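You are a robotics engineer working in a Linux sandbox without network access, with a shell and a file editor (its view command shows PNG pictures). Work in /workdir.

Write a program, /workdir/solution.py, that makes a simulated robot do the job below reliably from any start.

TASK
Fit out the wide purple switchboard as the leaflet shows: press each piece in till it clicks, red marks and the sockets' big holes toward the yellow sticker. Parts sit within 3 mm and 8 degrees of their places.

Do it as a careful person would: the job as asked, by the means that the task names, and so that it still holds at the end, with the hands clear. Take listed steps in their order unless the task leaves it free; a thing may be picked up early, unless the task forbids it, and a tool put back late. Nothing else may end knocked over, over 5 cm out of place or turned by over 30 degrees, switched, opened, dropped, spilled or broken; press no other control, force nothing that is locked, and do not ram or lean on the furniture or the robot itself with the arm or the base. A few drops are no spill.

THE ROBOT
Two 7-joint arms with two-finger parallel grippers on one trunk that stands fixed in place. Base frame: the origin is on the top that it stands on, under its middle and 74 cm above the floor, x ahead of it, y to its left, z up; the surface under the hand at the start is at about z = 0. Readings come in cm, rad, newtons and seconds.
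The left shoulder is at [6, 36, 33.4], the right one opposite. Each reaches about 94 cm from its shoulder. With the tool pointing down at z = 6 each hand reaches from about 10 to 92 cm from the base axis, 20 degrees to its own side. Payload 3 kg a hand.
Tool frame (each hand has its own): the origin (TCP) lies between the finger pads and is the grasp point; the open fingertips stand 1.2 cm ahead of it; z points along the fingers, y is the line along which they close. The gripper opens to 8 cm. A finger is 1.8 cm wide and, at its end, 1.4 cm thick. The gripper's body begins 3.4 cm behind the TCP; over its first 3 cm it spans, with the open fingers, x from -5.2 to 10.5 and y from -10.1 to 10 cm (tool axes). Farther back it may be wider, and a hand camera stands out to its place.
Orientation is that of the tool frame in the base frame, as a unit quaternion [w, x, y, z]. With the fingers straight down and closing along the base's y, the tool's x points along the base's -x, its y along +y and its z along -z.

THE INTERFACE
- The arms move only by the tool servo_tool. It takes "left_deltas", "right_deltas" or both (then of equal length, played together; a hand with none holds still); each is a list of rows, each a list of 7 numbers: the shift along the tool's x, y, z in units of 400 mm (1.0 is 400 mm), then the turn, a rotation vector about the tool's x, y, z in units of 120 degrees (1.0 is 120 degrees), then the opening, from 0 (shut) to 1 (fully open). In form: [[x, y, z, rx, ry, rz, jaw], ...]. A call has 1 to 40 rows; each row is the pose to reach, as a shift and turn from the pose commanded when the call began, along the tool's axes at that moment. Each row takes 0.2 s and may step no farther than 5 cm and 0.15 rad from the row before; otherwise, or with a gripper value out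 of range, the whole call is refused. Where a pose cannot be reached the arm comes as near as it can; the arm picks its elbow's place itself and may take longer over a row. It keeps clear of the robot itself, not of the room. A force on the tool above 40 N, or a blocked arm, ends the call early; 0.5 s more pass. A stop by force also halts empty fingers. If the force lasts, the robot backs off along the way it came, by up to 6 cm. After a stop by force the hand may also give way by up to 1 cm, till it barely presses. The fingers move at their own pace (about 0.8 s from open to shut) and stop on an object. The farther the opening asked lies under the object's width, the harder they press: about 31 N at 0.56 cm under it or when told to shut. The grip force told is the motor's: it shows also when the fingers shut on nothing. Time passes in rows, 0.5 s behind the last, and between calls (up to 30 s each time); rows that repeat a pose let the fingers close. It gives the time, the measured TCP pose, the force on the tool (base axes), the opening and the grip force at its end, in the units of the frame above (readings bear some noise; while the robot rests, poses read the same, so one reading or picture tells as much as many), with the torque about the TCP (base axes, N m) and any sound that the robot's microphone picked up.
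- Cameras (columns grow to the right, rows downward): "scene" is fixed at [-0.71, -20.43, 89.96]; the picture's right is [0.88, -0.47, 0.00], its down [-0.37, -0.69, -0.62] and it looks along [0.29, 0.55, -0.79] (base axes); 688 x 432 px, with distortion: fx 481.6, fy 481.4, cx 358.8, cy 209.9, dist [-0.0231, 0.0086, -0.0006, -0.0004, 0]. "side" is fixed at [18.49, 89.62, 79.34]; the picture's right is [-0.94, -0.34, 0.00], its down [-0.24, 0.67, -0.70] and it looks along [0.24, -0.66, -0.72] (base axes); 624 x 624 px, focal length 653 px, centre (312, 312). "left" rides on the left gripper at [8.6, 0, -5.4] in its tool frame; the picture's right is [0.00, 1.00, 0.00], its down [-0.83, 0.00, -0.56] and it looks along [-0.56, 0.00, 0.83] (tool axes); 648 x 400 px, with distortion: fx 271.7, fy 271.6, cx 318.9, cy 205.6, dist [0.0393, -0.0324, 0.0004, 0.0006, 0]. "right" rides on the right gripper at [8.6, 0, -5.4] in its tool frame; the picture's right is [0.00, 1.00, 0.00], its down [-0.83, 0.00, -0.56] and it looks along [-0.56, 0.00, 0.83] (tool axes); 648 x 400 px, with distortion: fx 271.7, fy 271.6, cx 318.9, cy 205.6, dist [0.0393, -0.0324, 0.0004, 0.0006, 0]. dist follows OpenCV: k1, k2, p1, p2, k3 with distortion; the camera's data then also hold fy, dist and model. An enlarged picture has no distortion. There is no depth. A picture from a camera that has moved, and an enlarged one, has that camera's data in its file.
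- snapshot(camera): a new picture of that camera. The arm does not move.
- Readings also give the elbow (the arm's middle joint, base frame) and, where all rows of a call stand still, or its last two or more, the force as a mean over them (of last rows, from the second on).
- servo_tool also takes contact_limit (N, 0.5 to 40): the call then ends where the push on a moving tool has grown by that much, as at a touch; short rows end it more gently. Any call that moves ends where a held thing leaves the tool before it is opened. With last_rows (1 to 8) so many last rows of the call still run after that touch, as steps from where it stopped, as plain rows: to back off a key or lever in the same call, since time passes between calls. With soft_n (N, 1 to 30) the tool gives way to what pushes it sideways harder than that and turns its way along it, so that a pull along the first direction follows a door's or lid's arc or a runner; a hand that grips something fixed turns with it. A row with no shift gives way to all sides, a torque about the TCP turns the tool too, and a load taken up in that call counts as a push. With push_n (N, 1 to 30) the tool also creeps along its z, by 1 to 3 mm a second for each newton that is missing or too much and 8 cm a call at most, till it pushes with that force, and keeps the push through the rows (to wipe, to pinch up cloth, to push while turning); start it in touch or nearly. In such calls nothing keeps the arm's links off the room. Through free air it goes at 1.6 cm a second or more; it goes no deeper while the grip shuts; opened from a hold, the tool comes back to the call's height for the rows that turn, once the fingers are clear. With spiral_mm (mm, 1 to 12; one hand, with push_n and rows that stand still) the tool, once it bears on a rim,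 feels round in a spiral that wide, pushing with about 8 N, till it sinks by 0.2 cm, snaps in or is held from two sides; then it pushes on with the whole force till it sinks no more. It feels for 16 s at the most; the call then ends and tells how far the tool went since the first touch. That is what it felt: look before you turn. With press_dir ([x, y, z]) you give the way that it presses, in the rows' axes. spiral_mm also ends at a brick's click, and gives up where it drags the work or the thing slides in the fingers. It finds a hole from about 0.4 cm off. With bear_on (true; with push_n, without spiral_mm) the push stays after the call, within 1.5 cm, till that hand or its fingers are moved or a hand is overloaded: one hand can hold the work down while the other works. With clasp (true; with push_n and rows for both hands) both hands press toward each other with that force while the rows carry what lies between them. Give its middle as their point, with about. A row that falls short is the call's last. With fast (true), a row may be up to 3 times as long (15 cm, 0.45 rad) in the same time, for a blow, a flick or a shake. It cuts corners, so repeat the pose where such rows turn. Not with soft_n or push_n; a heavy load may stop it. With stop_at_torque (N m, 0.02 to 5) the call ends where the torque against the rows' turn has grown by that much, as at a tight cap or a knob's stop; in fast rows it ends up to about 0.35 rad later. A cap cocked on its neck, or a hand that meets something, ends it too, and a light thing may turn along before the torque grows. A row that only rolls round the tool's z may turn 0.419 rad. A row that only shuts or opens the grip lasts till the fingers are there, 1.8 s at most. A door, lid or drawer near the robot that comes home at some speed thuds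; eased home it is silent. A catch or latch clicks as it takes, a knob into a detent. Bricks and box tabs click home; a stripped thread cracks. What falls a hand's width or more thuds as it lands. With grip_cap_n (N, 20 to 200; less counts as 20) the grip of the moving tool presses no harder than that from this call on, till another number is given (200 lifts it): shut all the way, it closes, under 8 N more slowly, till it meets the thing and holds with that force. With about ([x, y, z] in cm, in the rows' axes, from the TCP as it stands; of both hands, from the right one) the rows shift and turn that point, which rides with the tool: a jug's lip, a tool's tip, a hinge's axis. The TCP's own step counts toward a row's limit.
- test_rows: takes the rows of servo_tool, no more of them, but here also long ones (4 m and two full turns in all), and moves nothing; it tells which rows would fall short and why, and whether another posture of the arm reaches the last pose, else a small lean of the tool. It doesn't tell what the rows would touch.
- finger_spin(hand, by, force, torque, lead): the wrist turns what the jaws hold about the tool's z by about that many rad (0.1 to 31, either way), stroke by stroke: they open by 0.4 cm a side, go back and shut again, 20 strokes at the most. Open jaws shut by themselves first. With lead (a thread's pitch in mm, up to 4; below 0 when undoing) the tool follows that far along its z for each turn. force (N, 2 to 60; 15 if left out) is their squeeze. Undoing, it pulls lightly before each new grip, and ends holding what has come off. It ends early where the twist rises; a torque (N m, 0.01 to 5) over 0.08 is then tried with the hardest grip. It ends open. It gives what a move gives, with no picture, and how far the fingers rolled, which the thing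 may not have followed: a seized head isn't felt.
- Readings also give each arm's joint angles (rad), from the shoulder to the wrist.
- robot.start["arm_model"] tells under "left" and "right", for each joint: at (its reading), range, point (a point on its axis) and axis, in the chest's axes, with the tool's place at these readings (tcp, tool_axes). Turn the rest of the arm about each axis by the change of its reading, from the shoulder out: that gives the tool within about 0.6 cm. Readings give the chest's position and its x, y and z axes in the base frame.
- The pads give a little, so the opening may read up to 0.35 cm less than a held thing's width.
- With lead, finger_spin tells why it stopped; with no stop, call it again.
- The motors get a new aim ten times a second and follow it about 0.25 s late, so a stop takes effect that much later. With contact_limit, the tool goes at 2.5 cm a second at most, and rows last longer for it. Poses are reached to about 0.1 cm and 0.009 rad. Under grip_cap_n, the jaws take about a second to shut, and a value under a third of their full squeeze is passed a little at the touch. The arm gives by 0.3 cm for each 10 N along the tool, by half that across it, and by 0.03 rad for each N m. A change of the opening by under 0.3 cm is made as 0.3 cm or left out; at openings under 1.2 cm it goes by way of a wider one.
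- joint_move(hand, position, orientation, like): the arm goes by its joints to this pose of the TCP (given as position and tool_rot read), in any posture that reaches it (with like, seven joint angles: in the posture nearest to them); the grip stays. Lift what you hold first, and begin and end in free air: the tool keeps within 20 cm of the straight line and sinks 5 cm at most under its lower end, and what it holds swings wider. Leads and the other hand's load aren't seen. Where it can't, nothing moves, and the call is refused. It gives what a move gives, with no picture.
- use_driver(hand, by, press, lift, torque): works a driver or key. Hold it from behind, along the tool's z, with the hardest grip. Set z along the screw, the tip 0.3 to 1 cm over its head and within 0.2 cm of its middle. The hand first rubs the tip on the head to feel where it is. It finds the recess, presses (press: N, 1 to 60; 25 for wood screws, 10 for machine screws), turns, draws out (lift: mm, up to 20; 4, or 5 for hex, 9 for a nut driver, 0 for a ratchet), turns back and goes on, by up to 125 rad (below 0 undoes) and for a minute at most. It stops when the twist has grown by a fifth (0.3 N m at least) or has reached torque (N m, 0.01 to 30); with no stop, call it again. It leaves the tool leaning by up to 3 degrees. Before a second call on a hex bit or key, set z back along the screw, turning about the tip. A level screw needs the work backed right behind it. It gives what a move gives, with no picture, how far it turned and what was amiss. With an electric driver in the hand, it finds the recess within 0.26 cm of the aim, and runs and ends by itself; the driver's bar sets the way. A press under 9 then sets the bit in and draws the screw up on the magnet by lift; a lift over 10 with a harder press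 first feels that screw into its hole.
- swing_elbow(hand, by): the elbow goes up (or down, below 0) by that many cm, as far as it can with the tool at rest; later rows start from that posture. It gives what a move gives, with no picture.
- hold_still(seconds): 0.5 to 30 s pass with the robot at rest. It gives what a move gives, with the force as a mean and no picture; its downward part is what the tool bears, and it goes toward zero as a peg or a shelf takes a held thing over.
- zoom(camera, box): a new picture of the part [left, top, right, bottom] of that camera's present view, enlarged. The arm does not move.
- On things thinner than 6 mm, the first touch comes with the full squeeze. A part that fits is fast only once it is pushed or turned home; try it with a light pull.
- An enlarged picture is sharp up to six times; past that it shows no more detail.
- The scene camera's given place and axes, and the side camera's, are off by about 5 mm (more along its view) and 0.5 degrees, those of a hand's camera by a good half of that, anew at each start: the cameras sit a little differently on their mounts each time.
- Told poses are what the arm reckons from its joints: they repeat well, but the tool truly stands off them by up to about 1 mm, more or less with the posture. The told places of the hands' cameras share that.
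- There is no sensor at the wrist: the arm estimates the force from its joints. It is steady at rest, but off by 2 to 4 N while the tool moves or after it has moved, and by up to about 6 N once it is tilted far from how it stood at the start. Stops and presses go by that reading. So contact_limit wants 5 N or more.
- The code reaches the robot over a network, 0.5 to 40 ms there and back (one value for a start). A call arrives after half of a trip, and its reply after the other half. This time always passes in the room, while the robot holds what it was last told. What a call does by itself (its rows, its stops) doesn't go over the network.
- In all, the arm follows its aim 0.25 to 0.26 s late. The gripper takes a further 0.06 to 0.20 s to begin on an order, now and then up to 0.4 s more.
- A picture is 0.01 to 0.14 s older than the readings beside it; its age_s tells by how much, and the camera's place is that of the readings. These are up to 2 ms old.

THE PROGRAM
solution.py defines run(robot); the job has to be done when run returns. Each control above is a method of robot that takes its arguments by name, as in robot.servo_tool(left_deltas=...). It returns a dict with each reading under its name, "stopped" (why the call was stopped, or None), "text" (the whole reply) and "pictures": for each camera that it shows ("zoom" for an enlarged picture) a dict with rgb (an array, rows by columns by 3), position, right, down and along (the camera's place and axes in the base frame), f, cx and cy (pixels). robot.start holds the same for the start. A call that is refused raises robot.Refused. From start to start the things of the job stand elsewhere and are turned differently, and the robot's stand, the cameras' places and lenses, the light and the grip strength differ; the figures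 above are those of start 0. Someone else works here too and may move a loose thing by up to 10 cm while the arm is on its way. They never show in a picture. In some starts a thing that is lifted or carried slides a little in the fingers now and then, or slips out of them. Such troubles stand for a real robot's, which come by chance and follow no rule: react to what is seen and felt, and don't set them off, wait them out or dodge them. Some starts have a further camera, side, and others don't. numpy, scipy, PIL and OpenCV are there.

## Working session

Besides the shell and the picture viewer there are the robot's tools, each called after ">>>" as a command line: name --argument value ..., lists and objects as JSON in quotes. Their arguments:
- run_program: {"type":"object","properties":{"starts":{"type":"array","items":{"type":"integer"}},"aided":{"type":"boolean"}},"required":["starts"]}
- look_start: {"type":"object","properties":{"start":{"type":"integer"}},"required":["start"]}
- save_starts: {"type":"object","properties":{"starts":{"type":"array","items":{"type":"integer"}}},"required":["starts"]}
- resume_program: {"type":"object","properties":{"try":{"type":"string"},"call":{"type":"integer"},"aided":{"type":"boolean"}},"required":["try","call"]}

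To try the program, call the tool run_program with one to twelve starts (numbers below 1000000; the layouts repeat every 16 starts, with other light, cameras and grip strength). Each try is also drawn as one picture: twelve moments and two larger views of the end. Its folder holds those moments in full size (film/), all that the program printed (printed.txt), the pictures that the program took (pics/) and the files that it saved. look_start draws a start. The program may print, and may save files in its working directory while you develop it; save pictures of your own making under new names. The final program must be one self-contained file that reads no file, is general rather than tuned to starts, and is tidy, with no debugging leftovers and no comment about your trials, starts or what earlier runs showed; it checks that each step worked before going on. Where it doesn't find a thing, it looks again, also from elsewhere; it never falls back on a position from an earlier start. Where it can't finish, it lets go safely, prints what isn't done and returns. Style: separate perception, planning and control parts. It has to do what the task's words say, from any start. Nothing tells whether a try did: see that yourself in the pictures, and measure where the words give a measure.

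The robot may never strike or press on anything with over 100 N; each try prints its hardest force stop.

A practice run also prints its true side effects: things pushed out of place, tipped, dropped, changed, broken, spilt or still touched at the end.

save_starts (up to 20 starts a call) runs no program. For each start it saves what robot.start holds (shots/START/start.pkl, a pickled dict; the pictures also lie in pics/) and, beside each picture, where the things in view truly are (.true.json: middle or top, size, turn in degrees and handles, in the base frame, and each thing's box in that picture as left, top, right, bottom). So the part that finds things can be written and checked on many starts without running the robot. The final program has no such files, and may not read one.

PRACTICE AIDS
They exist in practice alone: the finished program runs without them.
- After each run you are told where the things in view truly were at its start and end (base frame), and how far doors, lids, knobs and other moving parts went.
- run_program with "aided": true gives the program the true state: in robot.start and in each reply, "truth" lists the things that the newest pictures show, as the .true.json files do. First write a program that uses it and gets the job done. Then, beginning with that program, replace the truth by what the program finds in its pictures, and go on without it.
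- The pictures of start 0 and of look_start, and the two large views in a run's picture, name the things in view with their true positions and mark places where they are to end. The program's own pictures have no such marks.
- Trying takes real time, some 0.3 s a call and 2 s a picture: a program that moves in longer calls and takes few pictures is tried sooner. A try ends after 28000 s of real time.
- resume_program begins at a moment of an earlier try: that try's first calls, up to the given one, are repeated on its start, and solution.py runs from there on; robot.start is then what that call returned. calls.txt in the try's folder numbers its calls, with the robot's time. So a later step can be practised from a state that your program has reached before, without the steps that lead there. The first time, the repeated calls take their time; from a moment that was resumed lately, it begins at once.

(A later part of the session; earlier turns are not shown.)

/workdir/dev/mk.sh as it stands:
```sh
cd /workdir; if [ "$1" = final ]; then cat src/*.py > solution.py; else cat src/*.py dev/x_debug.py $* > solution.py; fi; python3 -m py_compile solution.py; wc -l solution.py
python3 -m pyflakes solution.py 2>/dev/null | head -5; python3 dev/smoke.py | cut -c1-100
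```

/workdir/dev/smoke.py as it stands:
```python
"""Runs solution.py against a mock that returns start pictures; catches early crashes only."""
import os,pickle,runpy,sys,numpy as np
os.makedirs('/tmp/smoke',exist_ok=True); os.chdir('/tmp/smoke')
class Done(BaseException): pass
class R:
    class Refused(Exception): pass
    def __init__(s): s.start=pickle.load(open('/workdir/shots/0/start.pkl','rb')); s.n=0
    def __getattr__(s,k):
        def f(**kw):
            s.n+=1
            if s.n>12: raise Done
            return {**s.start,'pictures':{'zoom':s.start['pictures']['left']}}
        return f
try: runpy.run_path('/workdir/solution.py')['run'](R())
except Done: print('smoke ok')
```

>>> run_program --starts '[48,49,50,51,52,53,54,55,56,57,58,59]'

```text
start 48: the program ran to its end; ended at 826 s after 435 calls; force stops 3, the hardest at 40 N; side effects: none; picture: runs/037_start48/film.png
truly, at the start (base frame, cm): wide purple switchboard middle [37.7, 25.7, 2.5], turned -93.0 degrees; clip-in switch middle [21.5, 39.4, 1.1], turned 59.0 degrees; clip-in switch middle [47.3, 49.3, 1.1], turned -97.0 degrees; clip-in switch middle [23.5, 32.2, 1.1], turned 116.0 degrees; clip-in switch middle [15.0, 25.1, 1.1], turned -74.0 degrees; clip-in switch middle [34.8, 48.4, 1.1], turned -159.0 degrees; clip-in blank middle [59.0, 53.3, 0.9], turned -113.0 degrees; neon indicator middle [21.4, 17.1, 1.1], turned 142.0 degrees; clip-in socket middle [25.5, 2.1, 0.8], turned 50.0 degrees; clip-in socket middle [36.7, 4.8, 0.8], turned 32.0 degrees; fan regulator middle [10.4, 9.7, 2.0], turned 147.0 degrees; fuse holder middle [45.2, -4.5, 0.9], turned 110.0 degrees; regulator knob middle [21.8, 25.5, 0.9], turned -139.0 degrees; blue fuse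 middle [23.3, 11.0, 1.4], turned -75.0 degrees; yellow lamp dome middle [44.0, -15.0, 2.9], turned -90.0 degrees; switchboard leaflet middle [61.9, 24.5, 13.3], turned -90.0 degrees
truly, at the end (base frame, cm): wide purple switchboard middle [38.0, 26.1, 2.5], turned -93.0 degrees; clip-in switch middle [34.0, 26.3, 4.7], turned -93.0 degrees; clip-in switch middle [33.6, 19.1, 4.7], turned -93.0 degrees; clip-in switch middle [34.2, 29.9, 4.7], turned -93.0 degrees; clip-in switch middle [34.4, 33.5, 4.7], turned -93.0 degrees; clip-in switch middle [33.8, 22.7, 4.7], turned -93.0 degrees; clip-in blank middle [33.4, 15.5, 4.5], turned -93.0 degrees; neon indicator middle [34.6, 37.1, 4.7], turned 87.0 degrees; clip-in socket middle [41.3, 31.0, 4.6], turned -93.0 degrees; clip-in socket middle [40.9, 24.2, 4.6], turned -93.0 degrees; fan regulator middle [40.5, 16.9, 4.6], turned -93.0 degrees; fuse holder middle [41.5, 36.7, 4.5], turned 88.0 degrees; regulator knob middle [40.5, 16.9, 6.3], turned -92.0 degrees; blue fuse middle [41.6, 36.7, 5.4], turned -92.0 degrees
Setback: the fuse does not click home.
All parts are fitted.

start 49: the program ran to its end; ended at 625 s after 360 calls; force stops 0; side effects: none; picture: runs/037_start49/film.png
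truly, at the start (base frame, cm): wide purple switchboard middle [33.3, 8.8, 2.5], turned -86.0 degrees; clip-in switch middle [18.8, 10.2, 1.1], turned 53.0 degrees; clip-in switch middle [28.7, 35.7, 1.1], turned -10.0 degrees; clip-in switch middle [36.5, 30.3, 1.1], turned -104.0 degrees; clip-in switch middle [38.2, 39.3, 1.1], turned -50.0 degrees; clip-in switch middle [16.5, 18.2, 1.1], turned 76.0 degrees; clip-in blank middle [55.1, 32.7, 0.9], turned -150.0 degrees; neon indicator middle [17.4, 2.0, 1.1], turned 52.0 degrees; clip-in socket middle [22.2, -11.8, 0.8], turned -69.0 degrees; clip-in socket middle [30.3, -12.1, 0.8], turned -87.0 degrees; fan regulator middle [39.7, -12.2, 2.0], turned -164.0 degrees; fuse holder middle [41.2, -22.2, 0.9], turned 45.0 degrees; regulator knob middle [16.7, 24.1, 0.9], turned 169.0 degrees; blue fuse middle [7.6, 11.1, 1.4], turned -140.0 degrees; switchboard leaflet middle [54.9, 6.3, 13.3], turned -89.0 degrees; long side middle [45.0, 51.0, 2.0], turned -2.0 degrees
truly, at the end (base frame, cm): wide purple switchboard middle [33.8, 8.9, 2.5], turned -86.0 degrees; clip-in switch middle [29.8, 8.6, 4.7], turned -86.0 degrees; clip-in switch middle [29.5, 12.2, 4.7], turned -86.0 degrees; clip-in switch middle [29.3, 15.8, 4.7], turned -86.0 degrees; clip-in switch middle [30.1, 5.0, 4.7], turned -86.0 degrees; clip-in switch middle [30.4, 1.4, 4.7], turned -85.0 degrees; clip-in blank middle [30.6, -2.2, 4.5], turned 94.0 degrees; neon indicator middle [29.0, 19.4, 4.7], turned 94.0 degrees; clip-in socket middle [36.4, 14.2, 4.6], turned -85.0 degrees; clip-in socket middle [36.9, 7.3, 4.6], turned -86.0 degrees; fan regulator middle [37.5, 0.1, 4.6], turned -86.0 degrees; fuse holder middle [36.0, 19.9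, 4.5], turned 94.0 degrees; regulator knob middle [37.5, 0.1, 6.3], turned -85.0 degrees; blue fuse middle [36.0, 19.9, 5.4], turned 94.0 degrees
All parts are fitted.

start 50: the program ran to its end; ended at 951 s after 457 calls; force stops 2, the hardest at 40 N; side effects: none; picture: runs/037_start50/film.png
truly, at the start (base frame, cm): wide purple switchboard middle [36.5, 34.5, 2.5], turned -90.0 degrees; clip-in switch middle [44.1, 54.4, 1.1], turned 28.0 degrees; clip-in switch middle [21.5, 52.8, 1.1], turned -78.0 degrees; clip-in switch middle [17.2, 59.2, 1.1], turned -71.0 degrees; clip-in switch middle [47.9, 39.9, 1.1], turned 7.0 degrees; clip-in switch middle [35.8, 59.9, 1.1], turned 131.0 degrees; clip-in blank middle [47.5, 62.4, 0.9], turned 97.0 degrees; neon indicator middle [17.4, 9.3, 1.1], turned -173.0 degrees; clip-in socket middle [22.1, 35.4, 0.8], turned -174.0 degrees; clip-in socket middle [33.4, 11.8, 0.8], turned -154.0 degrees; fan regulator middle [44.3, 12.4, 2.0], turned 123.0 degrees; fuse holder middle [14.0, 21.3, 0.9], turned 159.0 degrees; regulator knob middle [20.8, 28.3, 0.9], turned 120.0 degrees; blue fuse middle [24.7, 47.5, 1.4], turned 1.0 degrees; yellow lamp dome middle [44.0, -5.0, 2.9], turned -90.0 degrees; switchboard leaflet middle [62.2, 33.9, 13.3], turned -90.0 degrees
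truly, at the end (base frame, cm): wide purple switchboard middle [36.6, 34.9, 2.5], turned -90.0 degrees; clip-in switch middle [32.6, 34.9, 4.7], turned -90.0 degrees; clip-in switch middle [32.6, 38.5, 4.7], turned -90.0 degrees; clip-in switch middle [32.6, 27.7, 4.7], turned -90.0 degrees; clip-in switch middle [32.7, 42.1, 4.7], turned -91.0 degrees; clip-in switch middle [32.6, 31.3, 4.7], turned -90.0 degrees; clip-in blank middle [32.6, 24.1, 4.5], turned 90.0 degrees; neon indicator middle [32.7, 45.7, 4.7], turned 90.0 degrees; clip-in socket middle [39.6, 33.1, 4.6], turned -90.0 degrees; clip-in socket middle [39.6, 40.0, 4.6], turned -90.0 degrees; fan regulator middle [39.6, 25.8, 4.6], turned -90.0 degrees; fuse holder middle [39.7, 45.7, 4.5], turned -90.0 degrees; regulator knob middle [39.6, 25.8, 6.3], turned -91.0 degrees; blue fuse middle [39.7, 45.7, 5.4], turned -90.0 degrees
All parts are fitted.

start 51: the program ran to its end; ended at 794 s after 420 calls; force stops 1, the hardest at 40 N; side effects: none; picture: runs/037_start51/film.png
truly, at the start (base frame, cm): wide purple switchboard middle [35.8, 13.2, 2.5], turned -89.0 degrees; clip-in switch middle [17.4, 20.2, 1.1], turned -79.0 degrees; clip-in switch middle [17.0, 13.4, 1.1], turned 118.0 degrees; clip-in switch middle [47.7, 6.9, 1.1], turned -178.0 degrees; clip-in switch middle [39.6, 32.5, 1.1], turned -18.0 degrees; clip-in switch middle [20.0, 26.9, 1.1], turned -160.0 degrees; clip-in blank middle [54.3, 42.6, 0.9], turned 32.0 degrees; neon indicator middle [27.9, -5.4, 1.1], turned -93.0 degrees; clip-in socket middle [53.4, -15.2, 0.8], turned 55.0 degrees; clip-in socket middle [24.8, -12.5, 0.8], turned 1.0 degrees; fan regulator middle [39.7,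 -10.4, 2.0], turned 93.0 degrees; fuse holder middle [12.7, 1.0, 0.9], turned 117.0 degrees; regulator knob middle [47.0, -1.9, 0.9], turned 80.0 degrees; blue fuse middle [24.1, 10.2, 1.4], turned 147.0 degrees; long side middle [50.0, 56.0, 2.0], turned -2.0 degrees; long side middle [50.0, 62.5, 2.0], turned 2.0 degrees
truly, at the end (base frame, cm): wide purple switchboard middle [36.2, 13.3, 2.5], turned -89.0 degrees; clip-in switch middle [32.0, 20.4, 4.7], turned -89.0 degrees; clip-in switch middle [32.2, 13.2, 4.7], turned -89.0 degrees; clip-in switch middle [32.1, 16.8, 4.7], turned -89.0 degrees; clip-in switch middle [32.3, 6.0, 4.7], turned -88.0 degrees; clip-in switch middle [32.3, 9.6, 4.7], turned -89.0 degrees; clip-in blank middle [32.4, 2.4, 4.5], turned -89.0 degrees; neon indicator middle [32.0, 24.0, 4.7], turned -88.0 degrees; clip-in socket middle [39.1, 18.4, 4.6], turned -89.0 degrees; clip-in socket middle [39.2, 11.5, 4.6], turned -89.0 degrees; fan regulator middle [39.4, 4.2, 4.6], turned -89.0 degrees; fuse holder middle [39.0, 24.1, 4.5], turned 91.0 degrees; regulator knob middle [39.4, 4.2, 6.3], turned -89.0 degrees; blue fuse middle [39.0, 24.1, 5.4], turned 91.0 degrees
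Setback: the fingers did not close on the fuse holder.
All parts are fitted.

start 52: the program ran to its end; ended at 734 s after 405 calls; force stops 1, the hardest at 40 N; side effects: none; picture: runs/037_start52/film.png
truly, at the start (base frame, cm): wide purple switchboard middle [31.5, 9.5, 2.5], turned -90.0 degrees; clip-in switch middle [3.2, 23.2, 1.1], turned -168.0 degrees; clip-in switch middle [50.0, 36.6, 1.1], turned -64.0 degrees; clip-in switch middle [42.7, 24.4, 1.1], turned -173.0 degrees; clip-in switch middle [10.0, 17.3, 1.1], turned -171.0 degrees; clip-in switch middle [24.7, 34.3, 1.1], turned -142.0 degrees; clip-in blank middle [33.3, 33.2, 0.9], turned -75.0 degrees; neon indicator middle [44.9, -20.4, 1.1], turned -105.0 degrees; clip-in socket middle [14.3, -14.1, 0.8], turned 138.0 degrees; clip-in socket middle [27.4, -11.5, 0.8], turned -15.0 degrees; fan regulator middle [40.4, -10.0, 2.0], turned -105.0 degrees; fuse holder middle [30.5, -20.0, 0.9], turned 53.0 degrees; regulator knob middle [14.7, 7.0, 0.9], turned 34.0 degrees; blue fuse middle [20.2, 1.9, 1.4], turned 31.0 degrees; switchboard leaflet middle [56.9, 9.5, 13.3], turned -90.0 degrees; long side middle [45.0, 51.0, 2.0], turned -2.0 degrees
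truly, at the end (base frame, cm): wide purple switchboard middle [32.5, 9.6, 2.5], turned -90.0 degrees; clip-in switch middle [28.4, 2.4, 4.7], turned -91.0 degrees; clip-in switch middle [28.5, 9.6, 4.7], turned -90.0 degrees; clip-in switch middle [28.5, 16.8, 4.7], turned -90.0 degrees; clip-in switch middle [28.5, 6.0, 4.7], turned -91.0 degrees; clip-in switch middle [28.5, 13.2, 4.7], turned -90.0 degrees; clip-in blank middle [28.4, -1.2, 4.5], turned -90.0 degrees; neon indicator middle [28.5, 20.4, 4.7], turned 90.0 degrees; clip-in socket middle [35.5, 14.6, 4.6], turned -90.0 degrees; clip-in socket middle [35.5, 7.7, 4.6], turned -91.0 degrees; fan regulator middle [35.4, 0.4, 4.6], turned -90.0 degrees; fuse holder middle [35.5, 20.3, 4.5], turned 90.0 degrees; regulator knob middle [35.4, 0.4, 6.3], turned -92.0 degrees; blue fuse middle [35.6, 20.3, 5.4], turned 90.0 degrees
Setback: the fingers did not close on the socket.
All parts are fitted.

start 53: the program ran to its end; ended at 774 s after 405 calls; force stops 0; side effects: none; picture: runs/037_start53/film.png
truly, at the start (base frame, cm): wide purple switchboard middle [36.5, 19.5, 2.5], turned -90.0 degrees; clip-in switch middle [23.7, 12.1, 1.1], turned -16.0 degrees; clip-in switch middle [29.9, 41.2, 1.1], turned 113.0 degrees; clip-in switch middle [38.0, 38.2, 1.1], turned 85.0 degrees; clip-in switch middle [44.6, 46.5, 1.1], turned 21.0 degrees; clip-in switch middle [22.1, 43.9, 1.1], turned 47.0 degrees; clip-in blank middle [37.8, 44.7, 0.9], turned 153.0 degrees; neon indicator middle [39.3, 1.2, 1.1], turned -66.0 degrees; clip-in socket middle [28.0, -9.0, 0.8], turned 71.0 degrees; clip-in socket middle [15.4, -0.7, 0.8], turned -59.0 degrees; fan regulator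 middle [27.5, 0.8, 2.0], turned -86.0 degrees; fuse holder middle [39.7, -8.7, 0.9], turned -80.0 degrees; regulator knob middle [16.9, 12.1, 0.9], turned 99.0 degrees; blue fuse middle [15.4, 27.3, 1.4], turned -33.0 degrees; switchboard leaflet middle [60.1, 19.5, 13.3], turned -87.0 degrees; long side middle [50.0, 61.0, 2.0], turned -2.0 degrees
truly, at the end (base frame, cm): wide purple switchboard middle [37.0, 19.6, 2.5], turned -90.0 degrees; clip-in switch middle [33.0, 26.8, 4.7], turned -90.0 degrees; clip-in switch middle [32.9, 12.4, 4.7], turned -91.0 degrees; clip-in switch middle [33.0, 23.2, 4.7], turned -90.0 degrees; clip-in switch middle [33.0, 19.6, 4.7], turned -90.0 degrees; clip-in switch middle [32.9, 16.0, 4.7], turned -90.0 degrees; clip-in blank middle [32.9, 8.8, 4.5], turned 90.0 degrees; neon indicator middle [33.0, 30.4, 4.7], turned -90.0 degrees; clip-in socket middle [40.0, 17.8, 4.6], turned -90.0 degrees; clip-in socket middle [40.0, 24.7, 4.6], turned -90.0 degrees; fan regulator middle [39.9, 10.5, 4.6], turned -90.0 degrees; fuse holder middle [40.0, 30.4, 4.5], turned -90.0 degrees; regulator knob middle [39.9, 10.5, 6.3], turned -91.0 degrees; blue fuse middle [40.1, 30.4, 5.4], turned -89.0 degrees
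Setback: the fingers did not close on the switch.
All parts are fitted.

start 54: the program ran to its end; ended at 814 s after 433 calls; force stops 0; side effects: none; picture: runs/037_start54/film.png
truly, at the start (base frame, cm): wide purple switchboard middle [37.7, 24.7, 2.5], turned -91.0 degrees; clip-in switch middle [16.2, 46.5, 1.1], turned -107.0 degrees; clip-in switch middle [42.2, 45.7, 1.1], turned 106.0 degrees; clip-in switch middle [10.5, 22.4, 1.1], turned -152.0 degrees; clip-in switch middle [59.8, 52.1, 1.1], turned -142.0 degrees; clip-in switch middle [20.8, 54.0, 1.1], turned 19.0 degrees; clip-in blank middle [21.0, 30.3, 0.9], turned -112.0 degrees; neon indicator middle [11.1, 4.6, 1.1], turned 130.0 degrees; clip-in socket middle [26.5, 4.8, 0.8], turned 8.0 degrees; clip-in socket middle [41.6, 5.2, 0.8], turned -96.0 degrees; fan regulator middle [43.9, -3.3, 2.0], turned 77.0 degrees; fuse holder middle [32.4, -3.4, 0.9], turned 14.0 degrees; regulator knob middle [16.6, 19.5, 0.9], turned -110.0 degrees; blue fuse middle [22.4, 17.8, 1.4], turned 35.0 degrees; switchboard leaflet middle [61.9, 24.5, 13.3], turned -90.0 degrees; long side middle [50.0, 66.0, 2.0], turned -2.0 degrees
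truly, at the end (base frame, cm): wide purple switchboard middle [38.3, 25.0, 2.5], turned -90.0 degrees; clip-in switch middle [34.3, 21.4, 4.7], turned -90.0 degrees; clip-in switch middle [34.3, 28.6, 4.7], turned -90.0 degrees; clip-in switch middle [34.3, 32.2, 4.7], turned -90.0 degrees; clip-in switch middle [34.3, 17.8, 4.7], turned -90.0 degrees; clip-in switch middle [34.3, 25.0, 4.7], turned -89.0 degrees; clip-in blank middle [34.3, 14.2, 4.5], turned -91.0 degrees; neon indicator middle [34.4, 35.8, 4.7], turned 90.0 degrees; clip-in socket middle [41.3, 23.2, 4.6], turned -90.0 degrees; clip-in socket middle [41.3, 30.1, 4.6], turned -90.0 degrees; fan regulator middle [41.3, 15.9, 4.6], turned -90.0 degrees; fuse holder middle [41.4, 35.8, 4.5], turned 90.0 degrees; regulator knob middle [41.3, 15.9, 6.3], turned -91.0 degrees; blue fuse middle [41.3, 35.8, 5.4], turned -90.0 degrees
All parts are fitted.

start 55: the program ran to its end; ended at 668 s after 376 calls; force stops 2, the hardest at 40 N; side effects: none; picture: runs/037_start55/film.png
truly, at the start (base frame, cm): wide purple switchboard middle [34.7, 13.4, 2.5], turned -91.0 degrees; clip-in switch middle [28.3, 32.8, 1.1], turned 170.0 degrees; clip-in switch middle [19.8, 12.9, 1.1], turned -98.0 degrees; clip-in switch middle [42.1, 32.5, 1.1], turned -167.0 degrees; clip-in switch middle [21.9, 27.8, 1.1], turned -177.0 degrees; clip-in switch middle [25.1, 42.0, 1.1], turned -85.0 degrees; clip-in blank middle [41.4, 39.7, 0.9], turned 85.0 degrees; neon indicator middle [20.3, -1.2, 1.1], turned 133.0 degrees; clip-in socket middle [17.8, -10.1, 0.8], turned -53.0 degrees; clip-in socket middle [33.9, -11.4, 0.8], turned -86.0 degrees; fan regulator middle [52.0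, -17.6, 2.0], turned -51.0 degrees; fuse holder middle [44.3, -5.1, 0.9], turned 106.0 degrees; regulator knob middle [14.2, -18.6, 0.9], turned -123.0 degrees; blue fuse middle [47.3, 19.1, 1.4], turned 154.0 degrees; long side middle [50.0, 56.0, 2.0], turned -2.0 degrees; switchboard leaflet middle [61.9, 14.5, 13.3], turned -90.0 degrees
truly, at the end (base frame, cm): wide purple switchboard middle [35.6, 13.4, 2.5], turned -91.0 degrees; clip-in switch middle [31.6, 13.5, 4.7], turned -91.0 degrees; clip-in switch middle [31.8, 20.7, 4.7], turned -91.0 degrees; clip-in switch middle [31.5, 9.9, 4.7], turned -91.0 degrees; clip-in switch middle [31.7, 17.1, 4.7], turned -91.0 degrees; clip-in switch middle [31.5, 6.3, 4.7], turned -91.0 degrees; clip-in blank middle [31.4, 2.7, 4.5], turned -91.0 degrees; neon indicator middle [31.8, 24.3, 4.7], turned 89.0 degrees; clip-in socket middle [38.6, 11.6, 4.6], turned -92.0 degrees; clip-in socket middle [38.7, 18.5, 4.6], turned -91.0 degrees; fan regulator middle [38.4, 4.3, 4.6], turned -91.0 degrees; fuse holder middle [38.8, 24.2, 4.5], turned 89.0 degrees; regulator knob middle [38.4, 4.3, 6.3], turned -92.0 degrees; blue fuse middle [38.8, 24.2, 5.4], turned 89.0 degrees
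All parts are fitted.

start 56: the program ran to its end; ended at 1143 s after 562 calls; force stops 1, the hardest at 40 N; side effects: none; picture: runs/037_start56/film.png
truly, at the start (base frame, cm): wide purple switchboard middle [35.4, 13.0, 2.5], turned -90.0 degrees; clip-in switch middle [29.1, 34.3, 1.1], turned -6.0 degrees; clip-in switch middle [21.2, 39.1, 1.1], turned -166.0 degrees; clip-in switch middle [56.7, 41.6, 1.1], turned -43.0 degrees; clip-in switch middle [13.1, 15.7, 1.1], turned -172.0 degrees; clip-in switch middle [24.3, 30.9, 1.1], turned -179.0 degrees; clip-in blank middle [41.5, 32.5, 0.9], turned -84.0 degrees; neon indicator middle [45.3, -5.5, 1.1], turned 120.0 degrees; clip-in socket middle [39.2, -16.7, 0.8], turned -1.0 degrees; clip-in socket middle [18.1, -1.0, 0.8], turned 159.0 degrees; fan regulator middle [54.8, -14.2, 2.0], turned -149.0 degrees; fuse holder middle [32.7, -7.2, 0.9], turned 77.0 degrees; regulator knob middle [23.7, 20.7, 0.9], turned -46.0 degrees; blue fuse middle [31.6, -17.6, 1.4], turned 31.0 degrees; switchboard leaflet middle [61.9, 14.5, 13.3], turned -90.0 degrees; long side middle [50.0, 56.0, 2.0], turned -2.0 degrees
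truly, at the end (base frame, cm): wide purple switchboard middle [36.5, 12.9, 2.5], turned -90.0 degrees; clip-in switch middle [32.4, 20.1, 4.7], turned -90.0 degrees; clip-in switch middle [32.5, 5.7, 4.7], turned -90.0 degrees; clip-in switch middle [32.5, 9.3, 4.7], turned -90.0 degrees; clip-in switch middle [32.5, 12.9, 4.7], turned -90.0 degrees; clip-in switch middle [32.4, 16.5, 4.7], turned -90.0 degrees; clip-in blank middle [32.5, 2.1, 4.5], turned -90.0 degrees; neon indicator middle [32.4, 23.7, 4.7], turned 90.0 degrees; clip-in socket middle [39.5, 11.2, 4.6], turned -90.0 degrees; clip-in socket middle [39.4, 18.1, 4.6], turned -90.0 degrees; fan regulator middle [39.5, 3.9, 4.6], turned -90.0 degrees; fuse holder middle [39.4, 23.8, 4.5], turned 90.0 degrees; regulator knob middle [39.5, 3.9, 6.3], turned -88.0 degrees; blue fuse middle [39.4, 23.8, 5.4], turned -90.0 degrees
Setback: the fingers did not close on the socket.
Setback: the switch is not where it was.
Setback: a part slipped out of the left hand.
Setback: a part slipped out of the left hand.
Setback: a part slipped out of the left hand.
All parts are fitted.

start 57: the program ran to its end; ended at 636 s after 350 calls; force stops 0; side effects: none; picture: runs/037_start57/film.png
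truly, at the start (base frame, cm): wide purple switchboard middle [40.8, 10.9, 2.5], turned -88.0 degrees; clip-in switch middle [17.6, 26.3, 1.1], turned 170.0 degrees; clip-in switch middle [25.2, -1.2, 1.1], turned 5.0 degrees; clip-in switch middle [49.4, 32.2, 1.1], turned 2.0 degrees; clip-in switch middle [28.2, 29.4, 1.1], turned 78.0 degrees; clip-in switch middle [23.1, 16.0, 1.1], turned 164.0 degrees; clip-in blank middle [28.3, 36.5, 0.9], turned -77.0 degrees; neon indicator middle [6.7, -7.4, 1.1], turned 33.0 degrees; clip-in socket middle [28.2, -19.3, 0.8], turned -169.0 degrees; clip-in socket middle [38.0, -8.3, 0.8], turned -90.0 degrees; fan regulator middle [45.7, -10.7, 2.0], turned -99.0 degrees; fuse holder middle [17.8, 3.9, 0.9], turned -22.0 degrees; regulator knob middle [37.2, -22.5, 0.9], turned 89.0 degrees; blue fuse middle [24.2, -8.9, 1.4], turned -55.0 degrees; long side middle [50.0, 51.0, 2.0], turned -2.0 degrees; long side middle [50.0, 57.5, 2.0], turned 2.0 degrees
truly, at the end (base frame, cm): wide purple switchboard middle [40.9, 10.9, 2.5], turned -88.0 degrees; clip-in switch middle [37.1, 3.6, 4.7], turned -89.0 degrees; clip-in switch middle [36.9, 10.8, 4.7], turned -89.0 degrees; clip-in switch middle [37.0, 7.2, 4.7], turned -88.0 degrees; clip-in switch middle [36.8, 14.4, 4.7], turned -88.0 degrees; clip-in switch middle [36.7, 18.0, 4.7], turned -88.0 degrees; clip-in blank middle [37.2, 0.0, 4.5], turned 92.0 degrees; neon indicator middle [36.6, 21.6, 4.7], turned -88.0 degrees; clip-in socket middle [43.8, 16.1, 4.6], turned -88.0 degrees; clip-in socket middle [44.0, 9.2, 4.6], turned -88.0 degrees; fan regulator middle [44.2, 1.9, 4.6], turned -88.0 degrees; fuse holder middle [43.6, 21.8, 4.5], turned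 -88.0 degrees; regulator knob middle [44.2, 1.9, 6.3], turned -89.0 degrees; blue fuse middle [43.7, 21.8, 5.4], turned -88.0 degrees
All parts are fitted.

start 58: the program ran to its end; ended at 778 s after 402 calls; force stops 3, the hardest at 40 N; side effects: none; picture: runs/037_start58/film.png
truly, at the start (base frame, cm): wide purple switchboard middle [36.5, 24.5, 2.5], turned -90.0 degrees; clip-in switch middle [17.3, 47.7, 1.1], turned -108.0 degrees; clip-in switch middle [32.2, 45.6, 1.1], turned 110.0 degrees; clip-in switch middle [39.9, 44.5, 1.1], turned -6.0 degrees; clip-in switch middle [19.6, 29.2, 1.1], turned 52.0 degrees; clip-in switch middle [38.4, 52.1, 1.1], turned -92.0 degrees; clip-in blank middle [47.8, 50.6, 0.9], turned -30.0 degrees; neon indicator middle [15.5, -10.5, 1.1], turned 16.0 degrees; clip-in socket middle [29.1, -7.3, 0.8], turned 172.0 degrees; clip-in socket middle [29.2, 4.6, 0.8], turned 39.0 degrees; fan regulator middle [46.1, 4.1, 2.0], turned 43.0 degrees; fuse holder middle [15.7, 7.4, 0.9], turned 47.0 degrees; regulator knob middle [37.3, 2.1, 0.9], turned -6.0 degrees; blue fuse middle [19.0, -1.2, 1.4], turned -109.0 degrees; switchboard leaflet middle [61.9, 24.5, 13.3], turned -90.0 degrees; yellow lamp dome middle [44.0, -15.0, 2.9], turned -90.0 degrees
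truly, at the end (base frame, cm): wide purple switchboard middle [37.1, 25.0, 2.5], turned -90.0 degrees; clip-in switch middle [33.1, 17.8, 4.7], turned -90.0 degrees; clip-in switch middle [33.1, 25.0, 4.7], turned -90.0 degrees; clip-in switch middle [33.2, 28.6, 4.7], turned -91.0 degrees; clip-in switch middle [33.2, 32.2, 4.7], turned -90.0 degrees; clip-in switch middle [33.1, 21.4, 4.7], turned -90.0 degrees; clip-in blank middle [33.1, 14.2, 4.5], turned -89.0 degrees; neon indicator middle [33.2, 35.8, 4.7], turned 90.0 degrees; clip-in socket middle [40.1, 23.2, 4.6], turned -90.0 degrees; clip-in socket middle [40.2, 30.1, 4.6], turned -90.0 degrees; fan regulator middle [40.1, 15.9, 4.6], turned -90.0 degrees; fuse holder middle [40.2, 35.8, 4.5], turned -90.0 degrees; regulator knob middle [40.1, 15.9, 6.3], turned -90.0 degrees; blue fuse middle [40.2, 35.8, 5.4], turned -90.0 degrees
All parts are fitted.

start 59: the program ran to its end; ended at 662 s after 365 calls; force stops 2, the hardest at 40 N; side effects: none; picture: runs/037_start59/film.png
truly, at the start (base frame, cm): wide purple switchboard middle [37.8, 7.7, 2.5], turned -95.0 degrees; clip-in switch middle [25.0, 1.8, 1.1], turned -164.0 degrees; clip-in switch middle [23.3, 33.3, 1.1], turned -173.0 degrees; clip-in switch middle [22.9, 12.1, 1.1], turned 124.0 degrees; clip-in switch middle [21.7, 21.7, 1.1], turned 167.0 degrees; clip-in switch middle [41.5, 30.2, 1.1], turned -147.0 degrees; clip-in blank middle [43.9, 40.6, 0.9], turned 120.0 degrees; neon indicator middle [9.5, 4.7, 1.1], turned -171.0 degrees; clip-in socket middle [26.0, -13.7, 0.8], turned 52.0 degrees; clip-in socket middle [14.3, -15.2, 0.8], turned 29.0 degrees; fan regulator middle [43.6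, -12.0, 2.0], turned 72.0 degrees; fuse holder middle [41.8, -22.7, 0.9], turned 79.0 degrees; regulator knob middle [35.9, -14.6, 0.9], turned 66.0 degrees; blue fuse middle [11.8, 21.7, 1.4], turned -76.0 degrees; long side middle [50.0, 51.0, 2.0], turned -2.0 degrees; switchboard leaflet middle [61.4, 11.5, 13.3], turned -92.0 degrees
truly, at the end (base frame, cm): wide purple switchboard middle [38.1, 7.7, 2.5], turned -94.0 degrees; clip-in switch middle [34.3, 11.6, 4.7], turned -95.0 degrees; clip-in switch middle [34.1, 8.0, 4.7], turned -94.0 degrees; clip-in switch middle [33.8, 4.4, 4.7], turned -94.0 degrees; clip-in switch middle [34.6, 15.2, 4.7], turned -94.0 degrees; clip-in switch middle [33.5, 0.8, 4.7], turned -94.0 degrees; clip-in blank middle [33.3, -2.8, 4.5], turned -95.0 degrees; neon indicator middle [34.9, 18.8, 4.7], turned -94.0 degrees; clip-in socket middle [41.4, 12.6, 4.6], turned -94.0 degrees; clip-in socket middle [40.9, 5.7, 4.6], turned -94.0 degrees; fan regulator middle [40.4, -1.6, 4.6], turned -95.0 degrees; fuse holder middle [41.9, 18.2, 4.5], turned -94.0 degrees; regulator knob middle [40.4, -1.6, 6.3], turned -94.0 degrees; blue fuse middle [41.9, 18.2, 5.4], turned -95.0 degrees
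Setback: the fingers did not close on the switch.
All parts are fitted.
```

View /workdir/runs/037_start48/film.png

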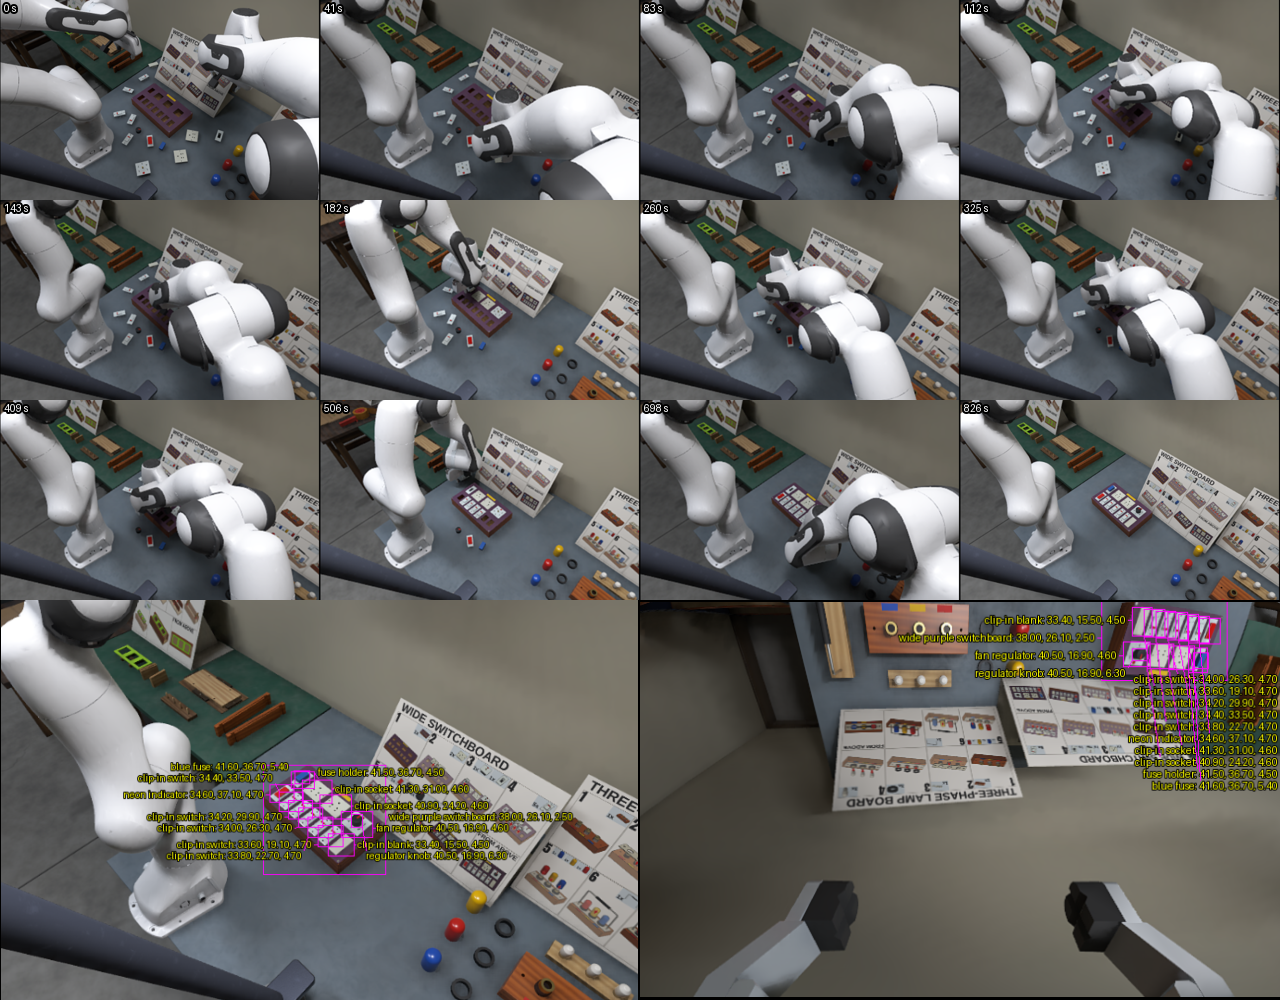

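```bash
cd /workdir/runs; tail -75 037_start48/calls.txt | cut -c1-170; ls 037_start48/pics | grep png | tail -30 | tr '\n' ' '
```

```text
361 679.7 s zoom
362 681.0 s servo_tool
363 682.1 s servo_tool
364 686.8 s servo_tool
365 687.8 s servo_tool
366 687.8 s zoom
367 689.0 s servo_tool
368 690.6 s joint_move
369 693.1 s joint_move
370 693.1 s zoom
371 694.2 s servo_tool
372 698.4 s servo_tool
373 700.9 s servo_tool
374 701.8 s servo_tool
375 703.3 s servo_tool
376 706.2 s joint_move
377 706.2 s zoom
378 708.4 s servo_tool
379 710.7 s servo_tool
380 710.7 s zoom
381 714.5 s servo_tool
382 715.9 s servo_tool
383 716.8 s servo_tool
384 716.8 s zoom
385 718.1 s servo_tool
386 719.6 s servo_tool
387 726.1 s servo_tool
388 727.1 s servo_tool
389 727.1 s zoom
390 728.3 s servo_tool
391 729.9 s servo_tool
392 736.8 s servo_tool
393 737.7 s servo_tool
394 737.8 s zoom
395 739.0 s servo_tool
396 740.3 s servo_tool
397 748.1 s servo_tool
398 749.0 s servo_tool
399 749.0 s zoom
400 750.3 s servo_tool
401 752.7 s joint_move
402 753.9 s servo_tool
403 753.9 s zoom
404 753.9 s zoom
405 753.9 s zoom
406 753.9 s zoom
407 756.5 s joint_move
408 759.0 s joint_move
409 759.9 s servo_tool
410 760.0 s zoom
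411 760.0 s zoom
412 760.0 s zoom
413 760.0 s zoom
414 791.6 s joint_move
415 792.7 s servo_tool
416 792.7 s zoom
417 794.3 s servo_tool
418 794.3 s zoom
419 796.2 s servo_tool
420 796.2 s zoom
421 798.2 s servo_tool
422 798.2 s zoom
423 807.4 s joint_move
424 808.7 s servo_tool
425 808.7 s zoom
426 811.1 s servo_tool
427 812.8 s servo_tool
428 812.8 s zoom
429 814.1 s servo_tool
430 815.2 s servo_tool
431 820.3 s servo_tool
432 821.3 s servo_tool
433 821.3 s zoom
434 822.7 s servo_tool
435 826.3 s joint_move
378_zoom.png 382_zoom.png 387_zoom.png 391_zoom.png 399_zoom.png 402_zoom.png 406_zoom.png 411_zoom.png 415_zoom.png 423_zoom.png 426_zoom.png 430_zoom.png 435_zoom.png 441_zoom.png 446_zoom.png 450_zoom.png 451_zoom.png 452_zoom.png 453_zoom.png 457_zoom.png 458_zoom.png 459_zoom.png 460_zoom.png 464_zoom.png 466_zoom.png 468_zoom.png 470_zoom.png 473_zoom.png 476_zoom.png 481_zoom.png 
```

```bash
cd /workdir/runs/037_start48; python3 -c "
from PIL import Image
W=Image.new('RGB',(1600,1000))
for k,n in enumerate((423,426,430,435,441,446,464,476,481)):
    i=Image.open(f'pics/{n}_zoom.png'); i.thumbnail((533,333)); W.paste(i,((k%3)*533,(k//3)*333))
W.save('/tmp/m.png')"; cd /workdir; bash dev/mk.sh
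```

```text
2431 solution.py
Stopping: the left hand fell short.
Not fitted: socket, socket, regulator, fuse holder, switch, switch, switch, switch, switch, blank, n
```

View /tmp/m.png

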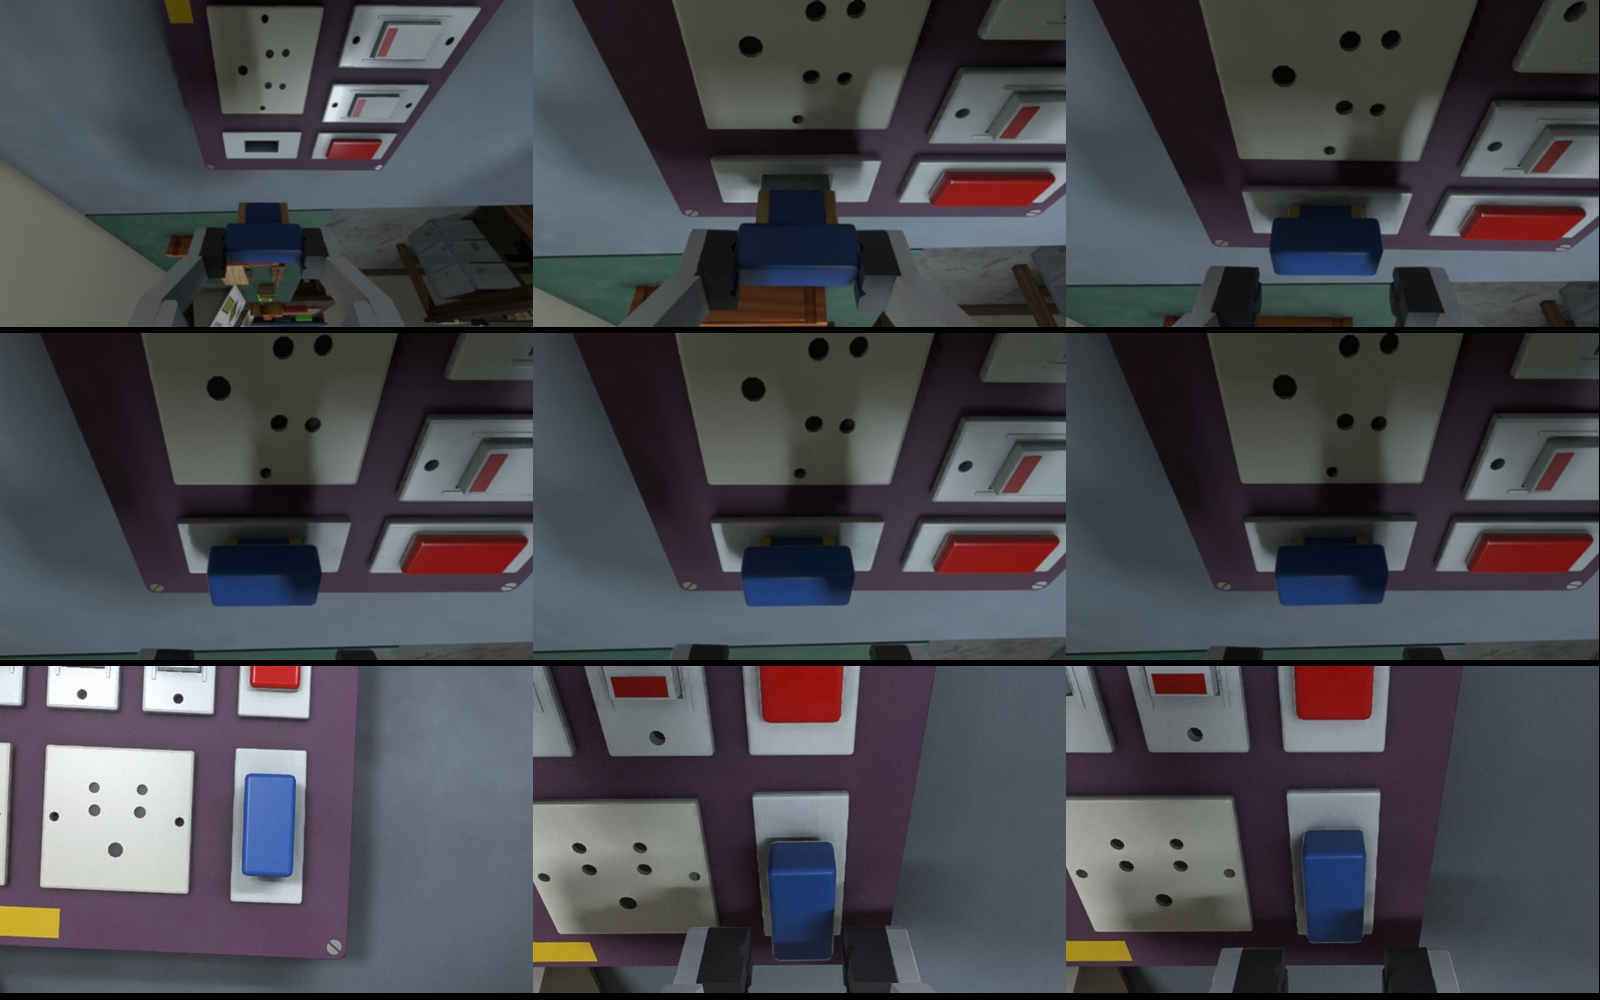

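>>> run_program --starts '[48,52]'

```text
start 48: the program ran to its end; ended at 931 s after 468 calls; force stops 3, the hardest at 40 N; side effects: none; picture: runs/038_start48/film.png
truly, at the start (base frame, cm): wide purple switchboard middle [37.7, 25.7, 2.5], turned -93.0 degrees; clip-in switch middle [21.5, 39.4, 1.1], turned 59.0 degrees; clip-in switch middle [47.3, 49.3, 1.1], turned -97.0 degrees; clip-in switch middle [23.5, 32.2, 1.1], turned 116.0 degrees; clip-in switch middle [15.0, 25.1, 1.1], turned -74.0 degrees; clip-in switch middle [34.8, 48.4, 1.1], turned -159.0 degrees; clip-in blank middle [59.0, 53.3, 0.9], turned -113.0 degrees; neon indicator middle [21.4, 17.1, 1.1], turned 142.0 degrees; clip-in socket middle [25.5, 2.1, 0.8], turned 50.0 degrees; clip-in socket middle [36.7, 4.8, 0.8], turned 32.0 degrees; fan regulator middle [10.4, 9.7, 2.0], turned 147.0 degrees; fuse holder middle [45.2, -4.5, 0.9], turned 110.0 degrees; regulator knob middle [21.8, 25.5, 0.9], turned -139.0 degrees; blue fuse middle [23.3, 11.0, 1.4], turned -75.0 degrees; yellow lamp dome middle [44.0, -15.0, 2.9], turned -90.0 degrees; switchboard leaflet middle [61.9, 24.5, 13.3], turned -90.0 degrees
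truly, at the end (base frame, cm): wide purple switchboard middle [38.5, 26.2, 2.5], turned -94.0 degrees; clip-in switch middle [34.7, 30.1, 4.7], turned -94.0 degrees; clip-in switch middle [34.0, 19.3, 4.7], turned -94.0 degrees; clip-in switch middle [34.5, 26.5, 4.7], turned -94.0 degrees; clip-in switch middle [35.0, 33.7, 4.7], turned -94.0 degrees; clip-in switch middle [34.3, 22.9, 4.7], turned -94.0 degrees; clip-in blank middle [33.8, 15.7, 4.5], turned -94.0 degrees; neon indicator middle [35.2, 37.2, 4.7], turned 86.0 degrees; clip-in socket middle [41.8, 31.1, 4.6], turned -94.0 degrees; clip-in socket middle [41.4, 24.2, 4.6], turned -94.0 degrees; fan regulator middle [40.9, 16.9, 4.6], turned -94.0 degrees; fuse holder middle [42.2, 36.8, 4.5], turned 86.0 degrees; regulator knob middle [40.9, 16.9, 6.3], turned -94.0 degrees; blue fuse middle [42.2, 36.8, 5.4], turned -93.0 degrees
All parts are fitted.

start 52: the program ran to its end; ended at 744 s after 408 calls; force stops 1, the hardest at 40 N; side effects: none; picture: runs/038_start52/film.png
truly, at the start (base frame, cm): wide purple switchboard middle [31.5, 9.5, 2.5], turned -90.0 degrees; clip-in switch middle [3.2, 23.2, 1.1], turned -168.0 degrees; clip-in switch middle [50.0, 36.6, 1.1], turned -64.0 degrees; clip-in switch middle [42.7, 24.4, 1.1], turned -173.0 degrees; clip-in switch middle [10.0, 17.3, 1.1], turned -171.0 degrees; clip-in switch middle [24.7, 34.3, 1.1], turned -142.0 degrees; clip-in blank middle [33.3, 33.2, 0.9], turned -75.0 degrees; neon indicator middle [44.9, -20.4, 1.1], turned -105.0 degrees; clip-in socket middle [14.3, -14.1, 0.8], turned 138.0 degrees; clip-in socket middle [27.4, -11.5, 0.8], turned -15.0 degrees; fan regulator middle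 [40.4, -10.0, 2.0], turned -105.0 degrees; fuse holder middle [30.5, -20.0, 0.9], turned 53.0 degrees; regulator knob middle [14.7, 7.0, 0.9], turned 34.0 degrees; blue fuse middle [20.2, 1.9, 1.4], turned 31.0 degrees; switchboard leaflet middle [56.9, 9.5, 13.3], turned -90.0 degrees; long side middle [45.0, 51.0, 2.0], turned -2.0 degrees
truly, at the end (base frame, cm): wide purple switchboard middle [31.9, 9.5, 2.5], turned -90.0 degrees; clip-in switch middle [27.9, 2.3, 4.7], turned -90.0 degrees; clip-in switch middle [27.9, 9.5, 4.7], turned -90.0 degrees; clip-in switch middle [28.0, 16.7, 4.7], turned -90.0 degrees; clip-in switch middle [27.9, 5.9, 4.7], turned -90.0 degrees; clip-in switch middle [28.0, 13.1, 4.7], turned -91.0 degrees; clip-in blank middle [27.9, -1.3, 4.5], turned -90.0 degrees; neon indicator middle [28.0, 20.3, 4.7], turned 90.0 degrees; clip-in socket middle [34.9, 7.7, 4.6], turned -90.0 degrees; clip-in socket middle [35.0, 14.6, 4.6], turned -90.0 degrees; fan regulator middle [34.9, 0.4, 4.6], turned -90.0 degrees; fuse holder middle [35.0, 20.3, 4.5], turned 89.0 degrees; regulator knob middle [34.9, 0.4, 6.3], turned -90.0 degrees; blue fuse middle [35.0, 20.3, 5.4], turned 89.0 degrees
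All parts are fitted.
```

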